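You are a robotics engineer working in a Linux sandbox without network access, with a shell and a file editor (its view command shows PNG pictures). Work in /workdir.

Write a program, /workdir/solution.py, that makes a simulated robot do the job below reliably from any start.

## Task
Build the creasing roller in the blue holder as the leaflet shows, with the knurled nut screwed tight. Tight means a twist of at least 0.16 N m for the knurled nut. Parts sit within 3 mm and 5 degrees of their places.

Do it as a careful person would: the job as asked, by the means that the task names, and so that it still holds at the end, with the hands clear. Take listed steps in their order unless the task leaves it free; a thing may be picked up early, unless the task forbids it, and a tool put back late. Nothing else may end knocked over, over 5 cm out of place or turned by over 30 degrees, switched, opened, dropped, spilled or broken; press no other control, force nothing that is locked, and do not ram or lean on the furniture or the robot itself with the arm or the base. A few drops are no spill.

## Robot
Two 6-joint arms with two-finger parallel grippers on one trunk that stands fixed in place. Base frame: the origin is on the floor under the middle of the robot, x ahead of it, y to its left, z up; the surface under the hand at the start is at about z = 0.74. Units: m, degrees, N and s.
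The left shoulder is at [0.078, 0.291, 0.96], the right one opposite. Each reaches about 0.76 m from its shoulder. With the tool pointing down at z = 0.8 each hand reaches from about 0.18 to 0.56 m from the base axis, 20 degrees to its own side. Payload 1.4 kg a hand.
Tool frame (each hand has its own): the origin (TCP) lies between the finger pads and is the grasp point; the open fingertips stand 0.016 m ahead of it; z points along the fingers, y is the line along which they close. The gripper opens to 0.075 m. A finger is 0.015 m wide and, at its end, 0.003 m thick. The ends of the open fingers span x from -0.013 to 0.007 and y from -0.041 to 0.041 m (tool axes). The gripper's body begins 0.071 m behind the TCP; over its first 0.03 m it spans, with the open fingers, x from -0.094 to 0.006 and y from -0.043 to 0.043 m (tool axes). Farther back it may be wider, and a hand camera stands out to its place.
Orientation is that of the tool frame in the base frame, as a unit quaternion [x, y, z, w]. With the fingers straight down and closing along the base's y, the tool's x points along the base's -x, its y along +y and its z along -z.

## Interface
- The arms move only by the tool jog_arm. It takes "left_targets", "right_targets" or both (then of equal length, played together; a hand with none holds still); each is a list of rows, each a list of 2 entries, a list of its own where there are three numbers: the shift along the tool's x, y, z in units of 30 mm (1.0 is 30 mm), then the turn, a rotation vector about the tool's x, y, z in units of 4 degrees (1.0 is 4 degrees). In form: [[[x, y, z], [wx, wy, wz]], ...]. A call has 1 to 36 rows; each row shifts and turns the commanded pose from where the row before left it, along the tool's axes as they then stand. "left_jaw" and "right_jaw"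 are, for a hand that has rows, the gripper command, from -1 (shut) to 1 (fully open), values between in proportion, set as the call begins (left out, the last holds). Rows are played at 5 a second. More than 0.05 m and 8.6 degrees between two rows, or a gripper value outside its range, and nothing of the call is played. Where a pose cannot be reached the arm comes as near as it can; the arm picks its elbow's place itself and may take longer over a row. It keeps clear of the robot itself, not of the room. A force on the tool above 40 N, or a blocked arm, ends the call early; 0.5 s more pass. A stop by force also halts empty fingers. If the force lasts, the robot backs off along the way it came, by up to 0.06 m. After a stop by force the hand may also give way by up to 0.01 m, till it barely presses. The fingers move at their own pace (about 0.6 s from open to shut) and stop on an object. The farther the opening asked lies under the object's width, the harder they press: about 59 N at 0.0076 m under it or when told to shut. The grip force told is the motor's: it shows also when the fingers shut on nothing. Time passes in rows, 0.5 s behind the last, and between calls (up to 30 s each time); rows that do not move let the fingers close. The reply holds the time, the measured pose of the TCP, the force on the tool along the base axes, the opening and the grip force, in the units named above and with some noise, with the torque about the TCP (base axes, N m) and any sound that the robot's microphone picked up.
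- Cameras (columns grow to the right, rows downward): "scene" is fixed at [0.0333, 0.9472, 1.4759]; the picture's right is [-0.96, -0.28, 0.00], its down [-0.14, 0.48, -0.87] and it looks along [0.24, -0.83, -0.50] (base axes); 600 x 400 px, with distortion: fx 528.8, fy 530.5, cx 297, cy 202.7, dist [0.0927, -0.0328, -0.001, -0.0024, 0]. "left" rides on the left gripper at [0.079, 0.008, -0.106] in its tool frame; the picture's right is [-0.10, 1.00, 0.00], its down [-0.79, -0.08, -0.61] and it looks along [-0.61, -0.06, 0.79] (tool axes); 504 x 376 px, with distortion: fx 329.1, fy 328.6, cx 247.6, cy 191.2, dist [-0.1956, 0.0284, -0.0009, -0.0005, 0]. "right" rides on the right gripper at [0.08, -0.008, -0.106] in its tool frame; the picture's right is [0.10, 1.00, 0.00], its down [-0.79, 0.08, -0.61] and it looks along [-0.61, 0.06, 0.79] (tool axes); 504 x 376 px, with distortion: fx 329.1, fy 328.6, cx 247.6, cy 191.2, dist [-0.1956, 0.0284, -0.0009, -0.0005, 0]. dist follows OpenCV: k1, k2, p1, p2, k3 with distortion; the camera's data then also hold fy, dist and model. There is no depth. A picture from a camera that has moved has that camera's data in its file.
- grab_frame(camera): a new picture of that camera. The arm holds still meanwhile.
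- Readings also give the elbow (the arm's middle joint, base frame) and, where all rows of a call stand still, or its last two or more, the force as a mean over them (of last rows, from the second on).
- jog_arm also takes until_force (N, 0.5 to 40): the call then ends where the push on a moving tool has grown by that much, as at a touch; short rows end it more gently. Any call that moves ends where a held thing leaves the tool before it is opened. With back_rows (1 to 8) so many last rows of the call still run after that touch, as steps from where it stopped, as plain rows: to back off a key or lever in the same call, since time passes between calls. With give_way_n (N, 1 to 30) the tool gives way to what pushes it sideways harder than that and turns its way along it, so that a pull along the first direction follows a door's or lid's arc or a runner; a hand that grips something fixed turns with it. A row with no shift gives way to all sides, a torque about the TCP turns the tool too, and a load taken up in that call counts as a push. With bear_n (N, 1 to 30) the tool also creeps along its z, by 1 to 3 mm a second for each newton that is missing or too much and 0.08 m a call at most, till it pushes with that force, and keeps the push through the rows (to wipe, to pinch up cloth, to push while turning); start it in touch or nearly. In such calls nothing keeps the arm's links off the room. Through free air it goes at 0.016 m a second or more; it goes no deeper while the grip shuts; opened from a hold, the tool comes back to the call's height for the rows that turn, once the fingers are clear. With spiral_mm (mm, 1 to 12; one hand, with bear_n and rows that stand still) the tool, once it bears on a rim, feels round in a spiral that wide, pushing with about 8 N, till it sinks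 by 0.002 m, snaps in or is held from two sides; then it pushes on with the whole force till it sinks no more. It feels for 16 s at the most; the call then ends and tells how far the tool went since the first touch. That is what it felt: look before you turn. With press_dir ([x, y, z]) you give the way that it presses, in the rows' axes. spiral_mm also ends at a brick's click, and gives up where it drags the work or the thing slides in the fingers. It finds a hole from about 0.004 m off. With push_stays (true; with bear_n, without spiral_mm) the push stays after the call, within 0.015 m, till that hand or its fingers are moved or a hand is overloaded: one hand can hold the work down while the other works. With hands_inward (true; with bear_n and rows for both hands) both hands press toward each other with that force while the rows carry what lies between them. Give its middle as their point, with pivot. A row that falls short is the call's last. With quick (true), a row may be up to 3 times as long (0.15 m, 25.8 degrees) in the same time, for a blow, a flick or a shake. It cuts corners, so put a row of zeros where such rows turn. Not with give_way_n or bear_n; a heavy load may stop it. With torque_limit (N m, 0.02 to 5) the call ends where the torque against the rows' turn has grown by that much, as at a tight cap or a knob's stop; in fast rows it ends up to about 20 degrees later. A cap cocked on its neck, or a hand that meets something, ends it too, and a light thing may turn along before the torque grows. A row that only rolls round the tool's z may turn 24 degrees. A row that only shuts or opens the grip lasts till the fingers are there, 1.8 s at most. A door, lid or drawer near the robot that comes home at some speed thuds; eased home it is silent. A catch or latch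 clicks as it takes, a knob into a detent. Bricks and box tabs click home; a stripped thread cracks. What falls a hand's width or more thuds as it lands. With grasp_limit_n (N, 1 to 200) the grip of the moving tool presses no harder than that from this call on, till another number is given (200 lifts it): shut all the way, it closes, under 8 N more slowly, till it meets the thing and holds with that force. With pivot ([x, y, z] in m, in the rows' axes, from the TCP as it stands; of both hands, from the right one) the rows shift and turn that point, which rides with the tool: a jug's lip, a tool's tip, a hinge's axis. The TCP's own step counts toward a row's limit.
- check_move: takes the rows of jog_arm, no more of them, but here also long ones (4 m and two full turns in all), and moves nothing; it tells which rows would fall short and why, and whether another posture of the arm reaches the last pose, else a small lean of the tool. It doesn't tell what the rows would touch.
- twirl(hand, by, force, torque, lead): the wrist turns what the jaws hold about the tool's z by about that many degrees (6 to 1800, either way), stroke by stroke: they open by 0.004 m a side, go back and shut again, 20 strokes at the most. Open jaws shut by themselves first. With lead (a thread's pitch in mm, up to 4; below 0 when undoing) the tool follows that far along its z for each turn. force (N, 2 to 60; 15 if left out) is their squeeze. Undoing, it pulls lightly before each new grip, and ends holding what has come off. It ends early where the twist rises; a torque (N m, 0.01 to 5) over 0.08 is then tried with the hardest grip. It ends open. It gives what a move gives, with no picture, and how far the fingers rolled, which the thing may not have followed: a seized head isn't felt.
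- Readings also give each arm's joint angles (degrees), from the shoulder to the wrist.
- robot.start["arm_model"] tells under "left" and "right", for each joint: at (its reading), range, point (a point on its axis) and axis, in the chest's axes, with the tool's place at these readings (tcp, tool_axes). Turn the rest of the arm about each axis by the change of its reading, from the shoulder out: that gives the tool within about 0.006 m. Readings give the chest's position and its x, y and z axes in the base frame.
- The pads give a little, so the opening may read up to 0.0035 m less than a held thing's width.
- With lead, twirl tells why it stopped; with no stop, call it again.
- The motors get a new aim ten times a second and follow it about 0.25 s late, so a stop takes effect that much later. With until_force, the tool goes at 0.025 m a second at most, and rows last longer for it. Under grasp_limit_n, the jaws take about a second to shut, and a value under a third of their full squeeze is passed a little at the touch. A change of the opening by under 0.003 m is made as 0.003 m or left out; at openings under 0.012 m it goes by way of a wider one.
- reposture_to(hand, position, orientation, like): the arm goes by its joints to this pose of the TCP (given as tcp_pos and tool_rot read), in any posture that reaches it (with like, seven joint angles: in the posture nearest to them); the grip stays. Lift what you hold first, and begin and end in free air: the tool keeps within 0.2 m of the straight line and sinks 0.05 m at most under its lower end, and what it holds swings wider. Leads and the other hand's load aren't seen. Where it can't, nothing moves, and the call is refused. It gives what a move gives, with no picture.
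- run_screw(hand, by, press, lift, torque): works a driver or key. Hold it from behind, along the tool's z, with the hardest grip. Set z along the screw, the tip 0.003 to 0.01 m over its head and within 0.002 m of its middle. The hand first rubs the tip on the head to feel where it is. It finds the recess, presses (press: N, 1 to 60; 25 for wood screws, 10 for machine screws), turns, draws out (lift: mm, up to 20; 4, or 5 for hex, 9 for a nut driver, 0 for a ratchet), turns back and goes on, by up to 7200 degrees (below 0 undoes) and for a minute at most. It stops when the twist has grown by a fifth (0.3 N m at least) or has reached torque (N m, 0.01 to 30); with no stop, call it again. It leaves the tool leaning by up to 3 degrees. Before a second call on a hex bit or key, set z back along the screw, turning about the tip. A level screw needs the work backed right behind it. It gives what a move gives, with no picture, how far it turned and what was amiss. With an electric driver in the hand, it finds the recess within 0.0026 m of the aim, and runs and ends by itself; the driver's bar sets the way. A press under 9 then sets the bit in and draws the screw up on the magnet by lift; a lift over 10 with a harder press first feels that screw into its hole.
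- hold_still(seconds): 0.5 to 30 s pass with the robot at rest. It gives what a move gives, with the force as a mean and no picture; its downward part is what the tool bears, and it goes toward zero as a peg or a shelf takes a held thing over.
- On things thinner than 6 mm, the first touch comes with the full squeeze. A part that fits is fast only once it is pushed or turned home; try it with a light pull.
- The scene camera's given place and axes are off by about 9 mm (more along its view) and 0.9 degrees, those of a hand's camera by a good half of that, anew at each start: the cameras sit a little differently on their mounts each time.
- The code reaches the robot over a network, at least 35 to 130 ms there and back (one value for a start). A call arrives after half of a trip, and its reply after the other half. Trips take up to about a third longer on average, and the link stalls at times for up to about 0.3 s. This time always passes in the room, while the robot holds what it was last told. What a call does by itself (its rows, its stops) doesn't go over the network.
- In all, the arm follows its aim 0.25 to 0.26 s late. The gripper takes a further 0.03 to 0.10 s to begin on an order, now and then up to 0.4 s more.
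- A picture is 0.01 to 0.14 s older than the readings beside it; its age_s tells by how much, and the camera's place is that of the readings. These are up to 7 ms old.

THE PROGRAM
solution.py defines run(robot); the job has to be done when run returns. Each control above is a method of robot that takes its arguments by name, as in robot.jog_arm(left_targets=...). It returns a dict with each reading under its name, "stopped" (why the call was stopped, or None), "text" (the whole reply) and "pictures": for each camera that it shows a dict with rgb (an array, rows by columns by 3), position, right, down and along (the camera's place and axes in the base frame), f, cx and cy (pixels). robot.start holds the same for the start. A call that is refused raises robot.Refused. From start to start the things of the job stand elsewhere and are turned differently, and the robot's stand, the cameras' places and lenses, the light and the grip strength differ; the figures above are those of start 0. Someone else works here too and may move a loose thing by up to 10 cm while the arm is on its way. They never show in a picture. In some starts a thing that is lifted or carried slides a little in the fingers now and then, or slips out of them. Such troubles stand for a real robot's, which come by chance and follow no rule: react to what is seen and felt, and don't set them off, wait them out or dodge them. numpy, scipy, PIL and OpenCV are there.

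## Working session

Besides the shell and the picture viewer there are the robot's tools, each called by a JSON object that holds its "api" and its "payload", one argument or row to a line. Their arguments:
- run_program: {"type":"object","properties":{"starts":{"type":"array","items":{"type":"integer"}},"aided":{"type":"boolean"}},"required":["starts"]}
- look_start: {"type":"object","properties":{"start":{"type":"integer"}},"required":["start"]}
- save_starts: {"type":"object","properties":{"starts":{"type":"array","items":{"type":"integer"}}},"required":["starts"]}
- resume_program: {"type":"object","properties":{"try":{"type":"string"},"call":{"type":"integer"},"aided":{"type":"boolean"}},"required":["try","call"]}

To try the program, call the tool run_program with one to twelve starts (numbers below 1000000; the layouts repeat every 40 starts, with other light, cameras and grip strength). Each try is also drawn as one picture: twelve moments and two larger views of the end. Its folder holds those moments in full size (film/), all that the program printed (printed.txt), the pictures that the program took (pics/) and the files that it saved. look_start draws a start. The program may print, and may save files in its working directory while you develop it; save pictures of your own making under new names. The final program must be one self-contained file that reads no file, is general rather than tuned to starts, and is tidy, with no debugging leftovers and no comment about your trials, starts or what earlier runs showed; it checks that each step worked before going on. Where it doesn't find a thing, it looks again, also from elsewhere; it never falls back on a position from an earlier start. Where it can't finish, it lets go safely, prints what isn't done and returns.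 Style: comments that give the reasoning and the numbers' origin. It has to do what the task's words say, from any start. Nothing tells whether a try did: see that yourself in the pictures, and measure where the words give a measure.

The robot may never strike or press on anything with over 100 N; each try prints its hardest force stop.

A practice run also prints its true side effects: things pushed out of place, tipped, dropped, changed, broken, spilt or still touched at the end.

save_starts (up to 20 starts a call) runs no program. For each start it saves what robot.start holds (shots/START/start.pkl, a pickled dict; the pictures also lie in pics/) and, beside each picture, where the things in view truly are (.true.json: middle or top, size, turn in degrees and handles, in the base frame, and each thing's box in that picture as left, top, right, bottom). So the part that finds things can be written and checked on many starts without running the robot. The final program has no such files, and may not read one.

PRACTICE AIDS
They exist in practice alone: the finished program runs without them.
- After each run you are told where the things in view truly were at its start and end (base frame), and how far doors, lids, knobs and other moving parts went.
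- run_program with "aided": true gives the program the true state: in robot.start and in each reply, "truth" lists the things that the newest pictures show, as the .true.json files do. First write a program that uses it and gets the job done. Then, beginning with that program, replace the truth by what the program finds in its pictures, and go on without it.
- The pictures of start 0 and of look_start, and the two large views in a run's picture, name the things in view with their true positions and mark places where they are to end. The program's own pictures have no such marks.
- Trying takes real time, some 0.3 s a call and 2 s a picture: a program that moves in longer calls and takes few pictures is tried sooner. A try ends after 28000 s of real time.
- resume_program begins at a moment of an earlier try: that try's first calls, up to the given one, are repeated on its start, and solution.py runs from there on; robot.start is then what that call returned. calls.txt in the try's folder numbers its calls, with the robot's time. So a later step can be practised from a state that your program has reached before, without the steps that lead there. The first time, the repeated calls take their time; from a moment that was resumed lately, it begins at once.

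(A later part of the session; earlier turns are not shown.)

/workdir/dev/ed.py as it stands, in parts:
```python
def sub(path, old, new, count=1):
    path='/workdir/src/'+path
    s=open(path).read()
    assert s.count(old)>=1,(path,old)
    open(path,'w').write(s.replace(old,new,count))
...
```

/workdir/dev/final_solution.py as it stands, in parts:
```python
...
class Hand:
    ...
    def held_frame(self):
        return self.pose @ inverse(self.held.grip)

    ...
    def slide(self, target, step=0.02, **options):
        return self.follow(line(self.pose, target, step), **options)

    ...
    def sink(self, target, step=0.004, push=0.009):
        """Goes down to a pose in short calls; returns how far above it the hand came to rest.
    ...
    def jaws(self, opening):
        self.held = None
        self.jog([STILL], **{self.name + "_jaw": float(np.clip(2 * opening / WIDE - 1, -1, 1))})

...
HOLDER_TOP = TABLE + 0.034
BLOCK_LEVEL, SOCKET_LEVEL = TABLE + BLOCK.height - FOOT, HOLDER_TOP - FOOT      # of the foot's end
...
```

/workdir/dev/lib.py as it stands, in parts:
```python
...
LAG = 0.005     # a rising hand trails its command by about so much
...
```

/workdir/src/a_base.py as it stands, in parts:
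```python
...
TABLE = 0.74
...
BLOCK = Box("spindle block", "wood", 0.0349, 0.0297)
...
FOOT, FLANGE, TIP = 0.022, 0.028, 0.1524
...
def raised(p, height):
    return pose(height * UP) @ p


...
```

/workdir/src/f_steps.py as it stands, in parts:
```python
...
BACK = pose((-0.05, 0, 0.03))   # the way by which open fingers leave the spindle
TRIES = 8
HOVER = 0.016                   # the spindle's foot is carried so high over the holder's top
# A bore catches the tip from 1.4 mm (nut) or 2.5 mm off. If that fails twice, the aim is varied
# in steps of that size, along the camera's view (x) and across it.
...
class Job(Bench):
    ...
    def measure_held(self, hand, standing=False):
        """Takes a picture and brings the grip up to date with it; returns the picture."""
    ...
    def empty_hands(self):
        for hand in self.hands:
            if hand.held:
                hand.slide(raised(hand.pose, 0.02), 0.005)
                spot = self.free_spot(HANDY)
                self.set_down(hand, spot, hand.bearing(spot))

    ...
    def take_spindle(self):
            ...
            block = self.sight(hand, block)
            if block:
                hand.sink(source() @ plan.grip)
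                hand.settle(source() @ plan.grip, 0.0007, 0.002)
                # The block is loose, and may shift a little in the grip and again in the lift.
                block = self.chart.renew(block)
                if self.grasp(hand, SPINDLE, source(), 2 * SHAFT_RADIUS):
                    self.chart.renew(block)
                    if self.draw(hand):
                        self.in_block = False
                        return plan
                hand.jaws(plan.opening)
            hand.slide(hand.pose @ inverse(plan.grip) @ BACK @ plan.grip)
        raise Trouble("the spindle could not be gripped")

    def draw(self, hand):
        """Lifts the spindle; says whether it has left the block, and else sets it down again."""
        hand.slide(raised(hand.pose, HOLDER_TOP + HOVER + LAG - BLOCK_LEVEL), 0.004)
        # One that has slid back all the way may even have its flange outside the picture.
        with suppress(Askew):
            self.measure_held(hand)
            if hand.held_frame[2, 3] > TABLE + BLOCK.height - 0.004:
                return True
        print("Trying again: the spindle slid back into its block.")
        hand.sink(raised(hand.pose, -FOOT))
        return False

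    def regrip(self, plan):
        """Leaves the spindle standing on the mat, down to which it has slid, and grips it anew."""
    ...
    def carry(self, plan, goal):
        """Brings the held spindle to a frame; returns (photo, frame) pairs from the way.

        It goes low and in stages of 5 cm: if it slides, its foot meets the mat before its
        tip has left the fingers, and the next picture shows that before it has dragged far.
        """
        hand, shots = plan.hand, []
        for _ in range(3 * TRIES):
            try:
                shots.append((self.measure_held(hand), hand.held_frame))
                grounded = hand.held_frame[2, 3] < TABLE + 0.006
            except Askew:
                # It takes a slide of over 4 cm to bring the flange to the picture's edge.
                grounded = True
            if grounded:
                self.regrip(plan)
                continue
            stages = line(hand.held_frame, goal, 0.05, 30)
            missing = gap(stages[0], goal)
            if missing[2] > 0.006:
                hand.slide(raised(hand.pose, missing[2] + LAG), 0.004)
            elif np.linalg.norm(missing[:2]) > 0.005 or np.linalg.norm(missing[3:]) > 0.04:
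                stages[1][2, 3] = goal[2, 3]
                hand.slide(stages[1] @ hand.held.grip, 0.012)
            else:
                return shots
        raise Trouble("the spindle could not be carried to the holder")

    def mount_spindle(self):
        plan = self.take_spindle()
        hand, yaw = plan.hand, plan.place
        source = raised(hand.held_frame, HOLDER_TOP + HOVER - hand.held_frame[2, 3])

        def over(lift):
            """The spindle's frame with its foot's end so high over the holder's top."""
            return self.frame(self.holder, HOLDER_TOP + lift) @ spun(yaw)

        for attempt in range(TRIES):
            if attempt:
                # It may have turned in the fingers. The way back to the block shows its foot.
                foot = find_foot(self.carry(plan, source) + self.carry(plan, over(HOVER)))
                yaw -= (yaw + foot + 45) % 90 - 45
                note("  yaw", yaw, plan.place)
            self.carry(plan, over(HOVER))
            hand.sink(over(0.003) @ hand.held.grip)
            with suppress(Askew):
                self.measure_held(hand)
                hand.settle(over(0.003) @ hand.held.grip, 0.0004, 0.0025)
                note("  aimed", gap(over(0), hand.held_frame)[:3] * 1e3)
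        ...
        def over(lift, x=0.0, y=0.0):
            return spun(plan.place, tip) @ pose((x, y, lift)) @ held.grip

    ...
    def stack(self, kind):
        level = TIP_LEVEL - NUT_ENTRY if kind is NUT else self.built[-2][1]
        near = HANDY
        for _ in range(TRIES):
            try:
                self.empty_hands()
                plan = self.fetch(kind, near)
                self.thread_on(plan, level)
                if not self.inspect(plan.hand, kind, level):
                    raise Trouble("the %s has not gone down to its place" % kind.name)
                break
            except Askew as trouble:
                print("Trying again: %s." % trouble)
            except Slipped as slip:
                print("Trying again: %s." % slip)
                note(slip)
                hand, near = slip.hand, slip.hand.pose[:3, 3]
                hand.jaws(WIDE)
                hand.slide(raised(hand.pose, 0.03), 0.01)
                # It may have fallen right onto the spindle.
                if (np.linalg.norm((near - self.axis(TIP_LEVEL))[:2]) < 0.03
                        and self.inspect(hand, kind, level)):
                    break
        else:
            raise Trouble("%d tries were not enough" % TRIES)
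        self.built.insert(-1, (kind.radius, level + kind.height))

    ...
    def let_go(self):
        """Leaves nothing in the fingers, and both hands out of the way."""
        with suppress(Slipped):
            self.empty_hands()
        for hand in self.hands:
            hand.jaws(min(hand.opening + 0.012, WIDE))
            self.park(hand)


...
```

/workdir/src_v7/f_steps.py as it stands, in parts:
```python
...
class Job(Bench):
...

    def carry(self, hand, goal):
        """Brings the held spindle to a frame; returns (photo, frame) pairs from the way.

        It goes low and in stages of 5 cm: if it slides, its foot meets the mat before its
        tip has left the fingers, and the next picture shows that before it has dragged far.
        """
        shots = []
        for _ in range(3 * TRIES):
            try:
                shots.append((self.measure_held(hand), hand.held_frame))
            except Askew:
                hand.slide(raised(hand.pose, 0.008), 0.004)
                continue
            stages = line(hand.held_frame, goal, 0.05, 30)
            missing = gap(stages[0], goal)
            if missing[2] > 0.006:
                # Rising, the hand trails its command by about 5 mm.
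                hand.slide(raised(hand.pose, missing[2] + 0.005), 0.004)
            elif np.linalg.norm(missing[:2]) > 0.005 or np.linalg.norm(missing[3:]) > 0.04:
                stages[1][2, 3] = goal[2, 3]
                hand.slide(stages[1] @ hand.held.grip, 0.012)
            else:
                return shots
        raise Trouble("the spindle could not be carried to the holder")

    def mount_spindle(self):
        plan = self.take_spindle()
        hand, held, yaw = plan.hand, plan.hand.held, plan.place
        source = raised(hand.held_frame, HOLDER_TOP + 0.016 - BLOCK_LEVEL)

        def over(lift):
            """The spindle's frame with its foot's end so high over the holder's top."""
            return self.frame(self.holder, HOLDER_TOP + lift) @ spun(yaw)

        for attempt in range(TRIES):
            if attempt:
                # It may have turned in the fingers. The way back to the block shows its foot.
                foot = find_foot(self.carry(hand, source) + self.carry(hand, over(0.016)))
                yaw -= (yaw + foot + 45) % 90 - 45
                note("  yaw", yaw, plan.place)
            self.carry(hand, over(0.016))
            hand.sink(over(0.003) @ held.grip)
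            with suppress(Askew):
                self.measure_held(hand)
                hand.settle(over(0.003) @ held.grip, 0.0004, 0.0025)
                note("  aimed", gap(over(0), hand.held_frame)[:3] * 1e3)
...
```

```bash
cd /workdir; cp -r src src_v8; cp src_v7/a_base.py src/a_base.py; cp src_v7/f_steps.py src/f_steps.py; python - <<'EOF'
import sys; sys.path.insert(0,'dev')
from ed import *
sub('f_steps.py','TRIES = 8\n','TRIES = 8\nHOVER = 0.016                   # the spindle\'s foot is carried so high over the holder\'s top\n')
sub('f_steps.py','''                    self.in_block = False
                    return plan
''','''                    if self.draw(hand):
                        self.in_block = False
                        return plan
''')
sub('f_steps.py','''    def carry(self, hand, goal):''','''    def draw(self, hand):
        """Lifts the spindle; says whether it has left the block, and else sets it down again."""
        hand.slide(raised(hand.pose, HOLDER_TOP + HOVER + LAG - BLOCK_LEVEL), 0.004)
        # One that has slid back all the way may even have its flange outside the picture.
        with suppress(Askew):
            self.measure_held(hand)
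            if hand.held_frame[2, 3] > TABLE + BLOCK.height - 0.004:
                return True
        print("Trying again: the spindle slid back into its block.")
        hand.sink(raised(hand.pose, -FOOT))
        return False

    def carry(self, hand, goal):''')
sub('f_steps.py','''                # Rising, the hand trails its command by about 5 mm.
                hand.slide(raised(hand.pose, missing[2] + 0.005), 0.004)
''','''                hand.slide(raised(hand.pose, missing[2] + LAG), 0.004)
''')
sub('f_steps.py','HOLDER_TOP + 0.016 - BLOCK_LEVEL)','HOLDER_TOP + HOVER - hand.held_frame[2, 3])')
sub('f_steps.py','over(0.016)','over(HOVER)',2)
sub('f_steps.py','''        self.empty_hands()
        for hand in self.hands:
            hand.jaws(min''','''        with suppress(Slipped):
            self.empty_hands()
        for hand in self.hands:
            hand.jaws(min''')
EOF
diff -r src_v7 src; bash dev/build.sh; python dev/final.py; wc dev/final_solution.py; sed -n '/def carry/,/def pick/p' dev/final_solution.py
```

```text
diff -r src_v7/d_motion.py src/d_motion.py
6a7
> LAG = 0.005     # a rising hand trails its command by about so much
diff -r src_v7/f_steps.py src/f_steps.py
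7a8
> HOVER = 0.016                   # the spindle's foot is carried so high over the holder's top
123,124c124,126
<                     self.in_block = False
<                     return plan
---
>                     if self.draw(hand):
>                         self.in_block = False
>                         return plan
128a131,142
>     def draw(self, hand):
>         """Lifts the spindle; says whether it has left the block, and else sets it down again."""
>         hand.slide(raised(hand.pose, HOLDER_TOP + HOVER + LAG - BLOCK_LEVEL), 0.004)
>         # One that has slid back all the way may even have its flange outside the picture.
>         with suppress(Askew):
>             self.measure_held(hand)
>             if hand.held_frame[2, 3] > TABLE + BLOCK.height - 0.004:
>                 return True
>         print("Trying again: the spindle slid back into its block.")
>         hand.sink(raised(hand.pose, -FOOT))
>         return False
> 
145,146c159
<                 # Rising, the hand trails its command by about 5 mm.
<                 hand.slide(raised(hand.pose, missing[2] + 0.005), 0.004)
---
>                 hand.slide(raised(hand.pose, missing[2] + LAG), 0.004)
157c170
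<         source = raised(hand.held_frame, HOLDER_TOP + 0.016 - BLOCK_LEVEL)
---
>         source = raised(hand.held_frame, HOLDER_TOP + HOVER - hand.held_frame[2, 3])
166c179
<                 foot = find_foot(self.carry(hand, source) + self.carry(hand, over(0.016)))
---
>                 foot = find_foot(self.carry(hand, source) + self.carry(hand, over(HOVER)))
169c182
<             self.carry(hand, over(0.016))
---
>             self.carry(hand, over(HOVER))
381c394,395
<         self.empty_hands()
---
>         with suppress(Slipped):
>             self.empty_hands()
1925 lines; longest 100
 1925 11393 94262 dev/final_solution.py
    def carry(self, hand, goal):
        """Brings the held spindle to a frame; returns (photo, frame) pairs from the way.

        It goes low and in stages of 5 cm: if it slides, its foot meets the mat before its
        tip has left the fingers, and the next picture shows that before it has dragged far.
        """
        shots = []
        for _ in range(3 * TRIES):
            try:
                shots.append((self.measure_held(hand), hand.held_frame))
            except Askew:
                hand.slide(raised(hand.pose, 0.008), 0.004)
                continue
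            stages = line(hand.held_frame, goal, 0.05, 30)
            missing = gap(stages[0], goal)
            if missing[2] > 0.006:
                hand.slide(raised(hand.pose, missing[2] + LAG), 0.004)
            elif np.linalg.norm(missing[:2]) > 0.005 or np.linalg.norm(missing[3:]) > 0.04:
                stages[1][2, 3] = goal[2, 3]
                hand.slide(stages[1] @ hand.held.grip, 0.012)
            else:
                return shots
        raise Trouble("the spindle could not be carried to the holder")

    def mount_spindle(self):
        plan = self.take_spindle()
        hand, held, yaw = plan.hand, plan.hand.held, plan.place
        source = raised(hand.held_frame, HOLDER_TOP + HOVER - hand.held_frame[2, 3])

        def over(lift):
            """The spindle's frame with its foot's end so high over the holder's top."""
            return self.frame(self.holder, HOLDER_TOP + lift) @ spun(yaw)

        for attempt in range(TRIES):
            if attempt:
                # It may have turned in the fingers. The way back to the block shows its foot.
                foot = find_foot(self.carry(hand, source) + self.carry(hand, over(HOVER)))
                yaw -= (yaw + foot + 45) % 90 - 45
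            self.carry(hand, over(HOVER))
            hand.sink(over(0.003) @ held.grip)
            with suppress(Askew):
                self.measure_held(hand)
                hand.settle(over(0.003) @ held.grip, 0.0004, 0.0025)
                if hand.sink(over(-0.008) @ held.grip, 0.003) > 0.004:
                    hand.feel(0.003)
                hand.sink(over(-FOOT - 0.001) @ held.grip, 0.005)
                # It is only let go where a picture shows at least half of its foot in the socket.
                self.measure_held(hand)
                if hand.held_frame[2, 3] < HOLDER_TOP - FOOT / 2:
                    break
        else:
            raise Trouble("the spindle's foot would not go into the socket")
        hand.jaws(plan.opening)
        hand.slide(over(-FOOT) @ BACK @ held.grip, 0.01)
        self.built = [(FLANGE_RADIUS, SOCKET_LEVEL + FLANGE), (SHAFT_RADIUS, TIP_LEVEL)]
        if not self.inspect(hand, SPINDLE, SOCKET_LEVEL):
            raise Trouble("the spindle does not stand in the holder")

    # -- The rings -------------------------------------------------------------------------

    def pick(self, mark, plan):
```

```bash
cd /workdir; sed -n 1,480p dev/final_solution.py
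```

```text
"""Builds the creasing roller: spindle into the holder, six rings on, knurled nut tight.

The arms' readings are off by millimetres and degrees, while the fits leave under a millimetre.
So both hand cameras first look the bench over, and one least-squares fit finds where things
lie together with each arm's errors. Every later picture goes into that fit, shows whether a
thing is still at its place, and measures how it sits in the fingers. Each part is let go only
where it was felt to sink, and then looked at. The nut is turned in strokes, and the last of
them goes in small steps till the wrist reads well over the twist that is asked.
"""
from collections import namedtuple
from contextlib import suppress
from copy import copy
from functools import partial
from itertools import accumulate, product

import cv2
import numpy as np
from scipy import ndimage

# ----------------------------------------------------------------------------------------
# The job. Sizes (m) and colours were measured on the parts; the order is the leaflet's.
# ----------------------------------------------------------------------------------------
TABLE = 0.74
Ring = namedtuple("Ring", "name tint radius face bore height")      # face: its flat top's radius
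FEED_WHEEL = Ring("feed wheel", "black", 0.023, 0.02107, 0.0065, 0.018)
SHORT_SPACER = Ring("short spacer", "red", 0.013, 0.01295, 0.0064, 0.016)
CREASING_WHEEL = Ring("creasing wheel", "gold", 0.024, 0.0209, 0.00647, 0.014)
LONG_SPACER = Ring("long spacer", "grey", 0.013, 0.01297, 0.0064, 0.032)
COLLAR = Ring("steel collar", "grey", 0.016, 0.0159, 0.00645, 0.012)
NUT = Ring("knurled nut", "grey", 0.0147, 0.01447, 0.00535, 0.015)
STACK = (FEED_WHEEL, SHORT_SPACER, CREASING_WHEEL, LONG_SPACER, CREASING_WHEEL, COLLAR)

Box = namedtuple("Box", "name tint half height")
HOLDER = Box("holder", "blue", 0.0298, 0.0337)
BLOCK = Box("spindle block", "wood", 0.0349, 0.0297)
SOCKET = 0.0076                 # half the width of the holder's square socket

# The spindle, measured up from the end of its square foot.
FOOT, FLANGE, TIP = 0.022, 0.028, 0.1524
FOOT_HALF = 0.007
FLANGE_RADIUS, SHAFT_RADIUS, THREAD_RADIUS, END_RADIUS = 0.01285, 0.006, 0.0049, 0.00395
SPINDLE = Ring("spindle", "grey", FLANGE_RADIUS, FLANGE_RADIUS, 0.0, FLANGE)    # foot and flange
PITCH = 0.0015
NUT_ENTRY = 0.0098              # so far the nut slides over the tip before its thread takes

WIDE = 0.075                    # the gripper's full opening
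PAD = np.array([0, 0, 0.011])   # the middle of the fingers' ends, in the tool frame
UP = np.array([0.0, 0.0, 1.0])


class Trouble(Exception):
    """A step that could not be done."""


class Askew(Trouble):
    """What the fingers hold has to be put down and taken anew."""


class Slipped(Trouble):
    """What the fingers held has left them."""

    def __init__(self, hand, kind):
        super().__init__("the %s slipped out of the fingers" % kind.name)
        self.hand = hand


# ----------------------------------------------------------------------------------------
# Poses are 4 x 4 matrices.
# ----------------------------------------------------------------------------------------
def turn(vector):
    return cv2.Rodrigues(np.asarray(vector, float))[0]


def turn_vector(rotation):
    return cv2.Rodrigues(np.ascontiguousarray(rotation))[0].ravel()


def pose(place=(0, 0, 0), rotation=np.eye(3)):
    result = np.eye(4)
    result[:3, :3], result[:3, 3] = rotation, place
    return result


def squared(axes):
    """The rotation nearest to three rounded axes."""
    u, _, v = np.linalg.svd(np.transpose(axes))
    return u @ v


def inverse(p):
    return pose(-p[:3, :3].T @ p[:3, 3], p[:3, :3].T)


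def apply(p, points):
    return np.asarray(points) @ p[:3, :3].T + p[:3, 3]


def nudge(six):
    """The pose of a shift and a rotation vector."""
    return pose(six[:3], turn(six[3:]))


def gap(a, b):
    """Shift and rotation vector, in base axes, that lead from pose a to pose b."""
    return np.concatenate([b[:3, 3] - a[:3, 3], turn_vector(b[:3, :3] @ a[:3, :3].T)])


def moved(p, six):
    return pose(p[:3, 3] + six[:3], turn(six[3:]) @ p[:3, :3])


def raised(p, height):
    return pose(height * UP) @ p


def spun(degrees, place=(0, 0, 0)):
    """An upright frame, turned about the vertical."""
    return pose(place, turn(np.radians(degrees) * UP))


def leaning(tilt):
    """Tool axes with the fingers pointing down and, by tilt degrees, along +x."""
    return turn([0, -np.radians(tilt), 0]) @ np.diag([-1.0, 1.0, -1.0])


def circle(radius, z=0.0, count=24):
    angle = np.arange(count) * 2 * np.pi / count
    return np.stack([radius * np.cos(angle), radius * np.sin(angle), np.full(count, z)], 1)


def grid(reach, step):
    """Level shifts on a square grid."""
    steps = np.arange(-reach, reach + step / 2, step)
    return np.stack(np.meshgrid(steps, steps, [0]), -1).reshape(-1, 3)


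def unit(vectors):
    return vectors / np.linalg.norm(vectors, axis=-1, keepdims=True)


def finger_corners(opening, side):
    """Hull of one finger in the tool frame: thin at its end, flaring toward the rail."""
    corners = np.array([(0.006, 0, 0.016), (0.006, 0.003, 0.016), (-0.006, 0, 0.016),
                        (-0.006, 0.003, 0.016), (0.006, -0.002, -0.065), (0.006, 0.026, -0.060),
                        (-0.085, -0.002, -0.060), (-0.085, 0.026, -0.060)])
    return (corners + (0, opening / 2, 0)) * (1, side, 1)


# ----------------------------------------------------------------------------------------
# An arm's kinematics, with the errors that lie between its readings and the truth.
# ----------------------------------------------------------------------------------------
class Kinematics:
    """Six joints and the tool as a chain of frames, each with its z along the joint's axis.

    The errors of an arm are 69 numbers: a small shift and turn of each of the 7 frames, the
    camera's seat on the hand, each joint's zero error, its flex under load and its play, and
    a drift of the tool in the base frame, which the joints share out among themselves.
    """
    COUNT, SEAT, PLAY = 69, slice(42, 48), slice(60, 66)
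    # What each usually is and how far it may be from that (m, rad, rad per N m), as
    # measured on these arms. The wrist's zero errors reach some degrees.
    USUAL = np.concatenate([np.zeros(54), np.radians([0, 0.05, 0.04, 0.42, 1.25, 0]),
                            np.radians([-0.1, -0.02, -0.01, 0, -0.035, -0.02]), np.zeros(3)])
    SPREAD = np.concatenate([
        np.tile([0.0008] * 3 + [0.004] * 3, 7), [0.004, 0.004, 0.007] + [0.007] * 3,
        np.radians([0.5, 0.4, 0.4, 3.2, 2.0, 3.4]), np.radians([0.02, 0.05, 0.05, 0.15, 0.3, 0.02]),
        np.radians([0.05] + [0.03] * 5), [0.002, 0.004, 0.003]])
    DROOP = np.radians([0, -0.85, 0])       # the usual turn of the shoulder, in base axes
    # Most of the drift makes up for the zero error of the wrist's pitch, 0.24 m above the
    # tool, so that the tool is off by degrees but only by millimetres (m per rad).
    DRIFT_BY_PITCH = np.array([0.24, 0, -0.05])
    STRAIGHT = np.radians(14)               # the elbow's angle at full stretch
    # Rough masses (kg) between one frame and the next; only their pattern matters.
    MASSES = np.array([0.0, 1.2, 0.9, 0.4, 0.4, 0.7])

    def __init__(self, start, name):
        model, chest = start["arm_model"][name], np.array(start["chest position"])
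        self.joints = [i for i, (low, high) in enumerate(model["range"]) if high > low]
        self.zero = np.radians(model["at"])[self.joints]
        self.low, self.high = np.radians(model["range"])[self.joints].T
        frames = [np.eye(4)]
        for i in self.joints:
            z = unit(np.array(model["axis"][i]))
            x = unit(np.cross(z, np.eye(3)[np.argmin(abs(z))]))
            frames.append(pose(chest + model["point"][i], np.stack([x, np.cross(z, x), z], 1)))
        frames.append(pose(chest + model["tcp"], squared(model["tool_axes"])))
        self.links = [inverse(a) @ b for a, b in zip(frames, frames[1:])]
        self.shoulder = frames[1][:3, 3]
        self.seat = inverse(frames[-1]) @ Camera.place(start["pictures"][name])
        self.usual = self.USUAL.copy()
        self.usual[3:6] = self.DROOP @ frames[1][:3, :3]

    def chain(self, angles, links=None):
        """The frame in which each joint turns, and last the tool's."""
        links = self.links if links is None else links
        cos, sin = np.cos(angles - self.zero), np.sin(angles - self.zero)
        turns = np.tile(np.eye(4), (6, 1, 1))
        turns[:, 0, 0], turns[:, 0, 1], turns[:, 1, 0], turns[:, 1, 1] = cos, -sin, sin, cos
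        return np.array(list(accumulate([links[0], *(turns @ links[1:])], np.matmul)))

    @staticmethod
    def slope(frames):
        """How each joint shifts and turns the tool, a row for each."""
        axes = frames[:6, :3, 2]
        return np.hstack([np.cross(axes, frames[6, :3, 3] - frames[:6, :3, 3]), axes])

    def solve(self, target, angles, tool=None):
        """Joint angles for a pose, found from a guess, and whether they reach it.

        tool(angles) gives the pose that is meant, if that isn't the tool's as it is read.
        """
        last, scale = np.inf, (1, 1, 1, 0.2, 0.2, 0.2)
        for _ in range(25):
            frames = self.chain(angles)
            miss = gap(tool(angles) if tool else frames[6], target) * scale
            if miss @ miss < 1e-10 or abs(last - miss @ miss) < 1e-3 * miss @ miss:
                break
            last, slope = miss @ miss, self.slope(frames) * scale
            step = np.linalg.solve(slope @ slope.T + 1e-5 * np.eye(6), slope @ miss)
            angles = np.clip(angles + step * min(1, 0.5 / abs(step).max()), self.low, self.high)
        return angles, miss @ miss < 1e-8

    def levers(self, angles, play):
        """How far each error turns the joints away from their readings (6 x 69)."""
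        frames = self.chain(angles)
        places = frames[:, :3, 3]
        middles = (places[:-1] + places[1:]) / 2
        middles[5] = places[5] + 0.04 * frames[6, :3, 2]
        borne = np.triu(np.tile(self.MASSES, (6, 1)))
        moments = borne @ middles - borne.sum(1, keepdims=True) * places[:6]
        loads = (frames[:6, :3, 2] * np.cross(moments, -9.81 * UP)).sum(1)
        # Near full stretch, the drift takes a large share from the elbow.
        slope = self.slope(frames)
        shares = (slope @ np.linalg.inv(slope.T @ slope + 0.01 ** 2 * np.eye(6)))[:, :3]
        zeros = np.eye(6) + np.outer(shares @ self.DRIFT_BY_PITCH, np.eye(6)[3])
        return np.hstack([np.zeros((6, 48)), zeros, np.diag(loads), np.diag(play), shares])

    def flawed(self, errors):
        """The links as they truly are."""
        return [link @ nudge(error) for link, error in zip(self.links, errors[:42].reshape(7, 6))]

    def camera(self, errors, view):
        """The camera's true pose, and how each error shifts and turns it (6 x 69)."""
        frames = self.chain(view.angles + view.levers @ errors + view.slack, self.flawed(errors))
        eye = frames[6] @ self.seat @ nudge(errors[self.SEAT])
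        frames = np.concatenate([frames, [eye]])
        axes = frames[:, :3, :3].transpose(0, 2, 1)
        slope = np.zeros((8, 6, 6))
        slope[:, :3, :3] = slope[:, 3:, 3:] = axes
        slope[:, 3:, :3] = np.cross(axes, (eye[:3, 3] - frames[:, :3, 3])[:, None])
        by_errors = slope[:6, 5].T @ view.levers
        by_errors[:, :48] = slope.reshape(48, 6).T
        return eye, by_errors


# ----------------------------------------------------------------------------------------
# Pictures.
# ----------------------------------------------------------------------------------------
class Camera:
    """A lens (OpenCV's model) and the pose from which it looks."""

    def __init__(self, picture):
        self.focal = np.array([picture["f"], picture["fy"]])
        self.centre = np.array([picture["cx"], picture["cy"]])
        self.dist = np.array(picture["dist"], float)
        self.pose = self.place(picture)

    @staticmethod
    def place(picture):
        return pose(picture["position"], squared([picture[k] for k in ("right", "down", "along")]))

    def distort(self, flat):
        k1, k2, p1, p2, k3 = self.dist
        x, y = flat[..., 0], flat[..., 1]
        r2 = x * x + y * y
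        k = 1 + r2 * (k1 + r2 * (k2 + r2 * k3))
        return np.stack([x * k + 2 * p1 * x * y + p2 * (r2 + 2 * x * x),
                         y * k + 2 * p2 * x * y + p1 * (r2 + 2 * y * y)], -1)

    def project(self, points):
        """Pixels of points. What is far outside the view stays outside the picture."""
        local = (points - self.pose[:3, 3]) @ self.pose[:3, :3]
        flat = local[..., :2] / np.maximum(local[..., 2:], 1e-3)
        flat /= np.maximum(np.linalg.norm(flat, axis=-1, keepdims=True) / 1.5, 1)
        return self.distort(flat) * self.focal + self.centre

    def slope(self, points):
        """Pixels per metre for a shift of each point along the base's axes (n x 2 x 3)."""
        pixels = self.project(points[:, None] + 1e-6 * np.eye(4, 3))
        return (pixels[:, :3] - pixels[:, 3:]).transpose(0, 2, 1) / 1e-6

    def outline(self, points, along):
        """Pixels of points on an edge that runs along, and its normals there, to its right."""
        pixels = self.project(points)
        return pixels, unit((self.project(points + 1e-5 * along) - pixels)[:, ::-1] * (-1, 1))

    def ray(self, pixels):
        seen = (np.asarray(pixels, float) - self.centre) / self.focal
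        flat = seen.copy()
        for _ in range(15):
            flat += seen - self.distort(flat)
        return np.concatenate([flat, np.ones_like(flat[..., :1])], -1) @ self.pose[:3, :3].T

    def at_height(self, pixels, z):
        ray = self.ray(pixels)
        return self.pose[:3, 3] + ray * (z - self.pose[2, 3]) / ray[..., 2:]


def sample(image, pixels):
    """The image's values at pixels, by linear interpolation."""
    at = [pixels[..., 1], pixels[..., 0]]
    if image.ndim == 2:
        return ndimage.map_coordinates(image, at, order=1, mode="nearest")
    return np.stack([sample(image[..., c], pixels) for c in range(image.shape[2])], -1)


# Each tint is a test on (green, blue, light) as Photo.tones has them: the mat is (0.22, 0, 0).
MAT_GREEN = 0.22
TINTS = {
    "mat": lambda g, b, l: (g > 0.13) & (g < 0.32) & (abs(b) < 0.35),
    "gold": lambda g, b, l: (g > 0.2) & (b < -0.7),
    "red": lambda g, b, l: (g < -0.18) & (b < -0.5),
    "black": lambda g, b, l: (abs(g - 0.01) < 0.08) & (abs(b + 0.05) < 0.22) & (l < -0.3),
    "grey": lambda g, b, l: (abs(g - 0.01) < 0.08) & (abs(b + 0.08) < 0.22),
    "blue": lambda g, b, l: (abs(g) < 0.11) & (b > 0.14),
    "wood": lambda g, b, l: (abs(g - 0.03) < 0.11) & (b < -0.33),
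}


def has_tint(tones, tint):
    return TINTS[tint](tones[..., 0], tones[..., 1], tones[..., 2])


class Photo:
    """One picture of a hand camera, with the searches that are run on it."""

    def __init__(self, picture):
        self.camera = Camera(picture)
        rgb = picture["rgb"].astype(np.float32)
        # Edges are read in linear light, where blur doesn't push them toward the dark side.
        self.linear = cv2.GaussianBlur((rgb / 255) ** 2.2, (0, 0), 0.6)
        # Ratios of colours do not change with shade; taken against the mat's own, they
        # do not change with the light or the camera's cast either.
        red, green, blue = np.log(cv2.GaussianBlur(rgb, (0, 0), 0.6) + 6).transpose(2, 0, 1)
        self.tones = np.dstack([green - (red + blue) / 2, blue - red,
                                np.max([red, green, blue], 0)])
        # Whatever the cast, most of what is greenish is mat.
        mat = (abs(self.tones[..., 0] - MAT_GREEN) < 0.1) & (abs(self.tones[..., 1]) < 0.8)
        if mat.any():
            self.tones -= np.median(self.tones[mat], 0) - (MAT_GREEN, 0, 0)
        self.free = np.ones(mat.shape, np.uint8)
        self.free[:3] = self.free[-3:] = self.free[:, :3] = self.free[:, -3:] = 0

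    def without(self, points, margin=7):
        """The same picture, with the hull of these points left out of all searches."""
        hull = [cv2.convexHull(self.camera.project(points).round().astype(np.int32))]
        rest = copy(self)
        rest.free = cv2.polylines(cv2.fillPoly(self.free.copy(), hull, 0), hull, True, 0, margin)
        return rest

    def shows(self, points):
        return sample(self.free, self.camera.project(points)) > 0

    def tones_at(self, points):
        return sample(self.tones, self.camera.project(points))

    def plan(self, z, low, high, cell=0.001):
        """The picture laid onto the level z: points, their tones, and which are in view."""
        xs, ys = (np.arange(a, b, cell) for a, b in zip(low, high))
        points = np.stack(np.broadcast_arrays(xs[:, None], ys[None], z), -1)
        u, v = self.camera.project(points).astype(np.float32).transpose(2, 0, 1)
        return (points, cv2.remap(self.tones, u, v, cv2.INTER_LINEAR),
                cv2.remap(self.free, u, v, cv2.INTER_NEAREST) > 0)

    def edges(self, pixels, normals, reach, rising=False):
        """Offset (px) and strength of the edge nearest to each pixel, along its normal.

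        Where rising is true, only an edge from dark to bright counts.
        """
        steps = np.arange(-reach - 1, reach + 1.01, 0.5)
        profile = sample(self.linear, pixels[:, None] + steps[:, None] * normals[:, None])
        profile *= 116 / (profile.mean((1, 2), keepdims=True) + 1e-3) ** 0.55   # in grey levels
        change, steps = profile[:, 2:] - profile[:, :-2], steps[1:-1]
        strength = np.where(np.reshape(rising, (-1, 1)), np.maximum(change.sum(2) / np.sqrt(3), 0),
                            np.linalg.norm(change, axis=2))
        best = np.argmax((strength * np.exp(-0.5 * (steps / (reach + 0.5)) ** 2))[:, 1:-1], 1) + 1
        rows = np.arange(len(best))
        for _ in range(2):
            uphill = np.sign(strength[rows, best + 1] - strength[rows, best - 1]).astype(int)
            uphill *= strength[rows, best + uphill] > strength[rows, best]
            best = np.clip(best + uphill, 1, len(steps) - 2)
        a, b, c = (strength[rows, best + k] for k in (-1, 0, 1))
        return steps[best] + 0.25 * np.clip((a - c) / np.minimum(a - 2 * b + c, -1e-6), -1, 1), b

    def fit(self, outline, usual, spread, reaches, rising=False, guess=None):
        """Fits an outline to the picture's edges, within ever fewer pixels of reach.

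        outline(values) gives points and the directions in which the edge runs at them,
        counterclockwise round the shape. Returns the values, the share of points that lie
        on an edge, and for each point the edge's pixel, its normal and whether it counts.
        """
        values = np.array(usual if guess is None else guess, float)
        prior = np.diag(1 / np.square(spread))
        for reach in reaches:
            pixels, normals = self.camera.outline(*outline(values))
            offsets, strength = self.edges(pixels, normals, reach, rising)
            usable = (sample(self.free, pixels) > 0) & (strength > 1.5)
            slope = np.stack([((self.camera.project(outline(values + step)[0]) - pixels) * normals)
                              .sum(1) / 1e-6 for step in 1e-6 * np.eye(len(values))], 1)
            trust = usable * np.minimum(strength / (np.median(strength) + 1e-6), 1) / 0.3 ** 2
            weights = trust
            for _ in range(6):
                change = np.linalg.solve(slope.T * weights @ slope + prior,
                                         slope.T * weights @ offsets + prior @ (usual - values))
                misfit = offsets - slope @ change
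                weights = trust / (1 + (misfit / (0.25 * reach)) ** 2)
            values = values + change
        good = usable & (abs(misfit) < 0.7)
        return Fit(values, good.mean(), pixels + offsets[:, None] * normals, normals, good)

    def fit_bore(self, place, radius):
        """A dark round hole in a level face; the values are its shift (x, y) and its radius."""
        spokes = circle(1.0, count=40)
        return self.fit(lambda v: (place + (v[0], v[1], 0) + v[2] * spokes, np.cross(UP, spokes)),
                        (0, 0, radius), (0.005, 0.005, 0.003), (3, 2, 1.5), rising=True)


Fit = namedtuple("Fit", "values support pixels normals good")
# What one picture says of one thing: its kind, the pixel of its top's middle, its yaw, and
# measurements that each put a point of it on a line through a pixel, within sigma pixels.
Sighting = namedtuple("Sighting", "kind middle yaw points pixels normals sigma")
WORKPLACE = ((0.14, -0.50), (0.76, 0.50))
BORE_LEVEL = TABLE + 0.017      # about the top of most rings


def grey_kind(photo, pixel, bore):
    """Tells the long spacer, the collar and the nut apart by the size of rim and bore."""
    eye, middle = photo.camera.pose[:3, 3], photo.camera.at_height(pixel, BORE_LEVEL)
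    # The rim is read where no wall of the ring shows beyond it: on its far half.
    spokes = circle(1.0, count=32)
    spokes = spokes[spokes @ (middle - eye) > 0]
    radii = np.arange(0.010, 0.020, 0.0001)
    profile = sample(photo.linear, photo.camera.project(middle + radii[:, None, None] * spokes))
    change = np.median(np.linalg.norm(np.gradient(profile, axis=0), axis=2), 1)
    rim = radii[np.argmax(ndimage.gaussian_filter1d(change, 3))]
    # Glare widens the rim and narrows the bore alike, so their sum is good to 2 %. It shifts
    # the edges by under 0.1 px, but by up to 0.8 px where the face is burnt out.
    face = sample(photo.linear, photo.camera.project(middle + circle(0.0095)))
    usual, spread = (0.3, 0.3) if np.median(face.min(1)) > 0.88 else (0.0, 0.1)
    pixel_size = abs(np.linalg.det(photo.camera.slope(middle[None])[0, :, :2])) ** -0.5
    misfits = []
    for kind in (LONG_SPACER, COLLAR, NUT):
        scale = (eye[2] - TABLE - kind.height) / (eye[2] - BORE_LEVEL)
        size = (rim + bore) * scale / (kind.radius + kind.bore)
        glare = ((rim - bore) * scale / size - kind.radius + kind.bore) / 2 / pixel_size
        misfits.append((np.hypot(np.log(size) / 0.022, (glare - usual) / spread), kind))
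    (best, kind), (second, _) = sorted(misfits)[:2]
    return kind if best < min(4.0, second - 2.0) else None


def find_rings(photo):
    """Rings that lie flat: a dark bore in a face of one tint."""
    points, tones, seen = photo.plan(BORE_LEVEL, *WORKPLACE)
    light = cv2.GaussianBlur(tones[..., 2], (0, 0), 1.2)
    around = np.zeros((21, 21), np.uint8)
    spokes = circle(9.5, count=12)[:, :2].round().astype(int)   # mm: on every ring's face
    around[tuple((spokes + 10).T)] = 1
    score = ((cv2.erode(light, around) - cv2.GaussianBlur(light, (0, 0), 1.6))
             * cv2.erode(seen.astype(np.uint8), around, borderValue=0))
    found, eye = [], photo.camera.pose[2, 3]
    largest = LONG_SPACER.bore * (eye - BORE_LEVEL) / (eye - TABLE - LONG_SPACER.height)
    for cell in np.argwhere((score > 0.15) & (score == cv2.dilate(score, np.ones((15, 15))))):
        face = tones[tuple((cell + spokes).T)]
        tint = next((t for t in ("gold", "red", "black", "grey")
                     if has_tint(np.median(face, 0), t)), None)
        if tint is None or face[:, 0].std() > 0.07:
            continue
        guess = points[tuple(cell)]
        # Steel in deep shade looks black too, but no steel ring is as wide as the feed wheel.
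        if tint == "black" and has_tint(photo.tones_at(guess + circle(0.019)), "mat").mean() > 0.5:
```

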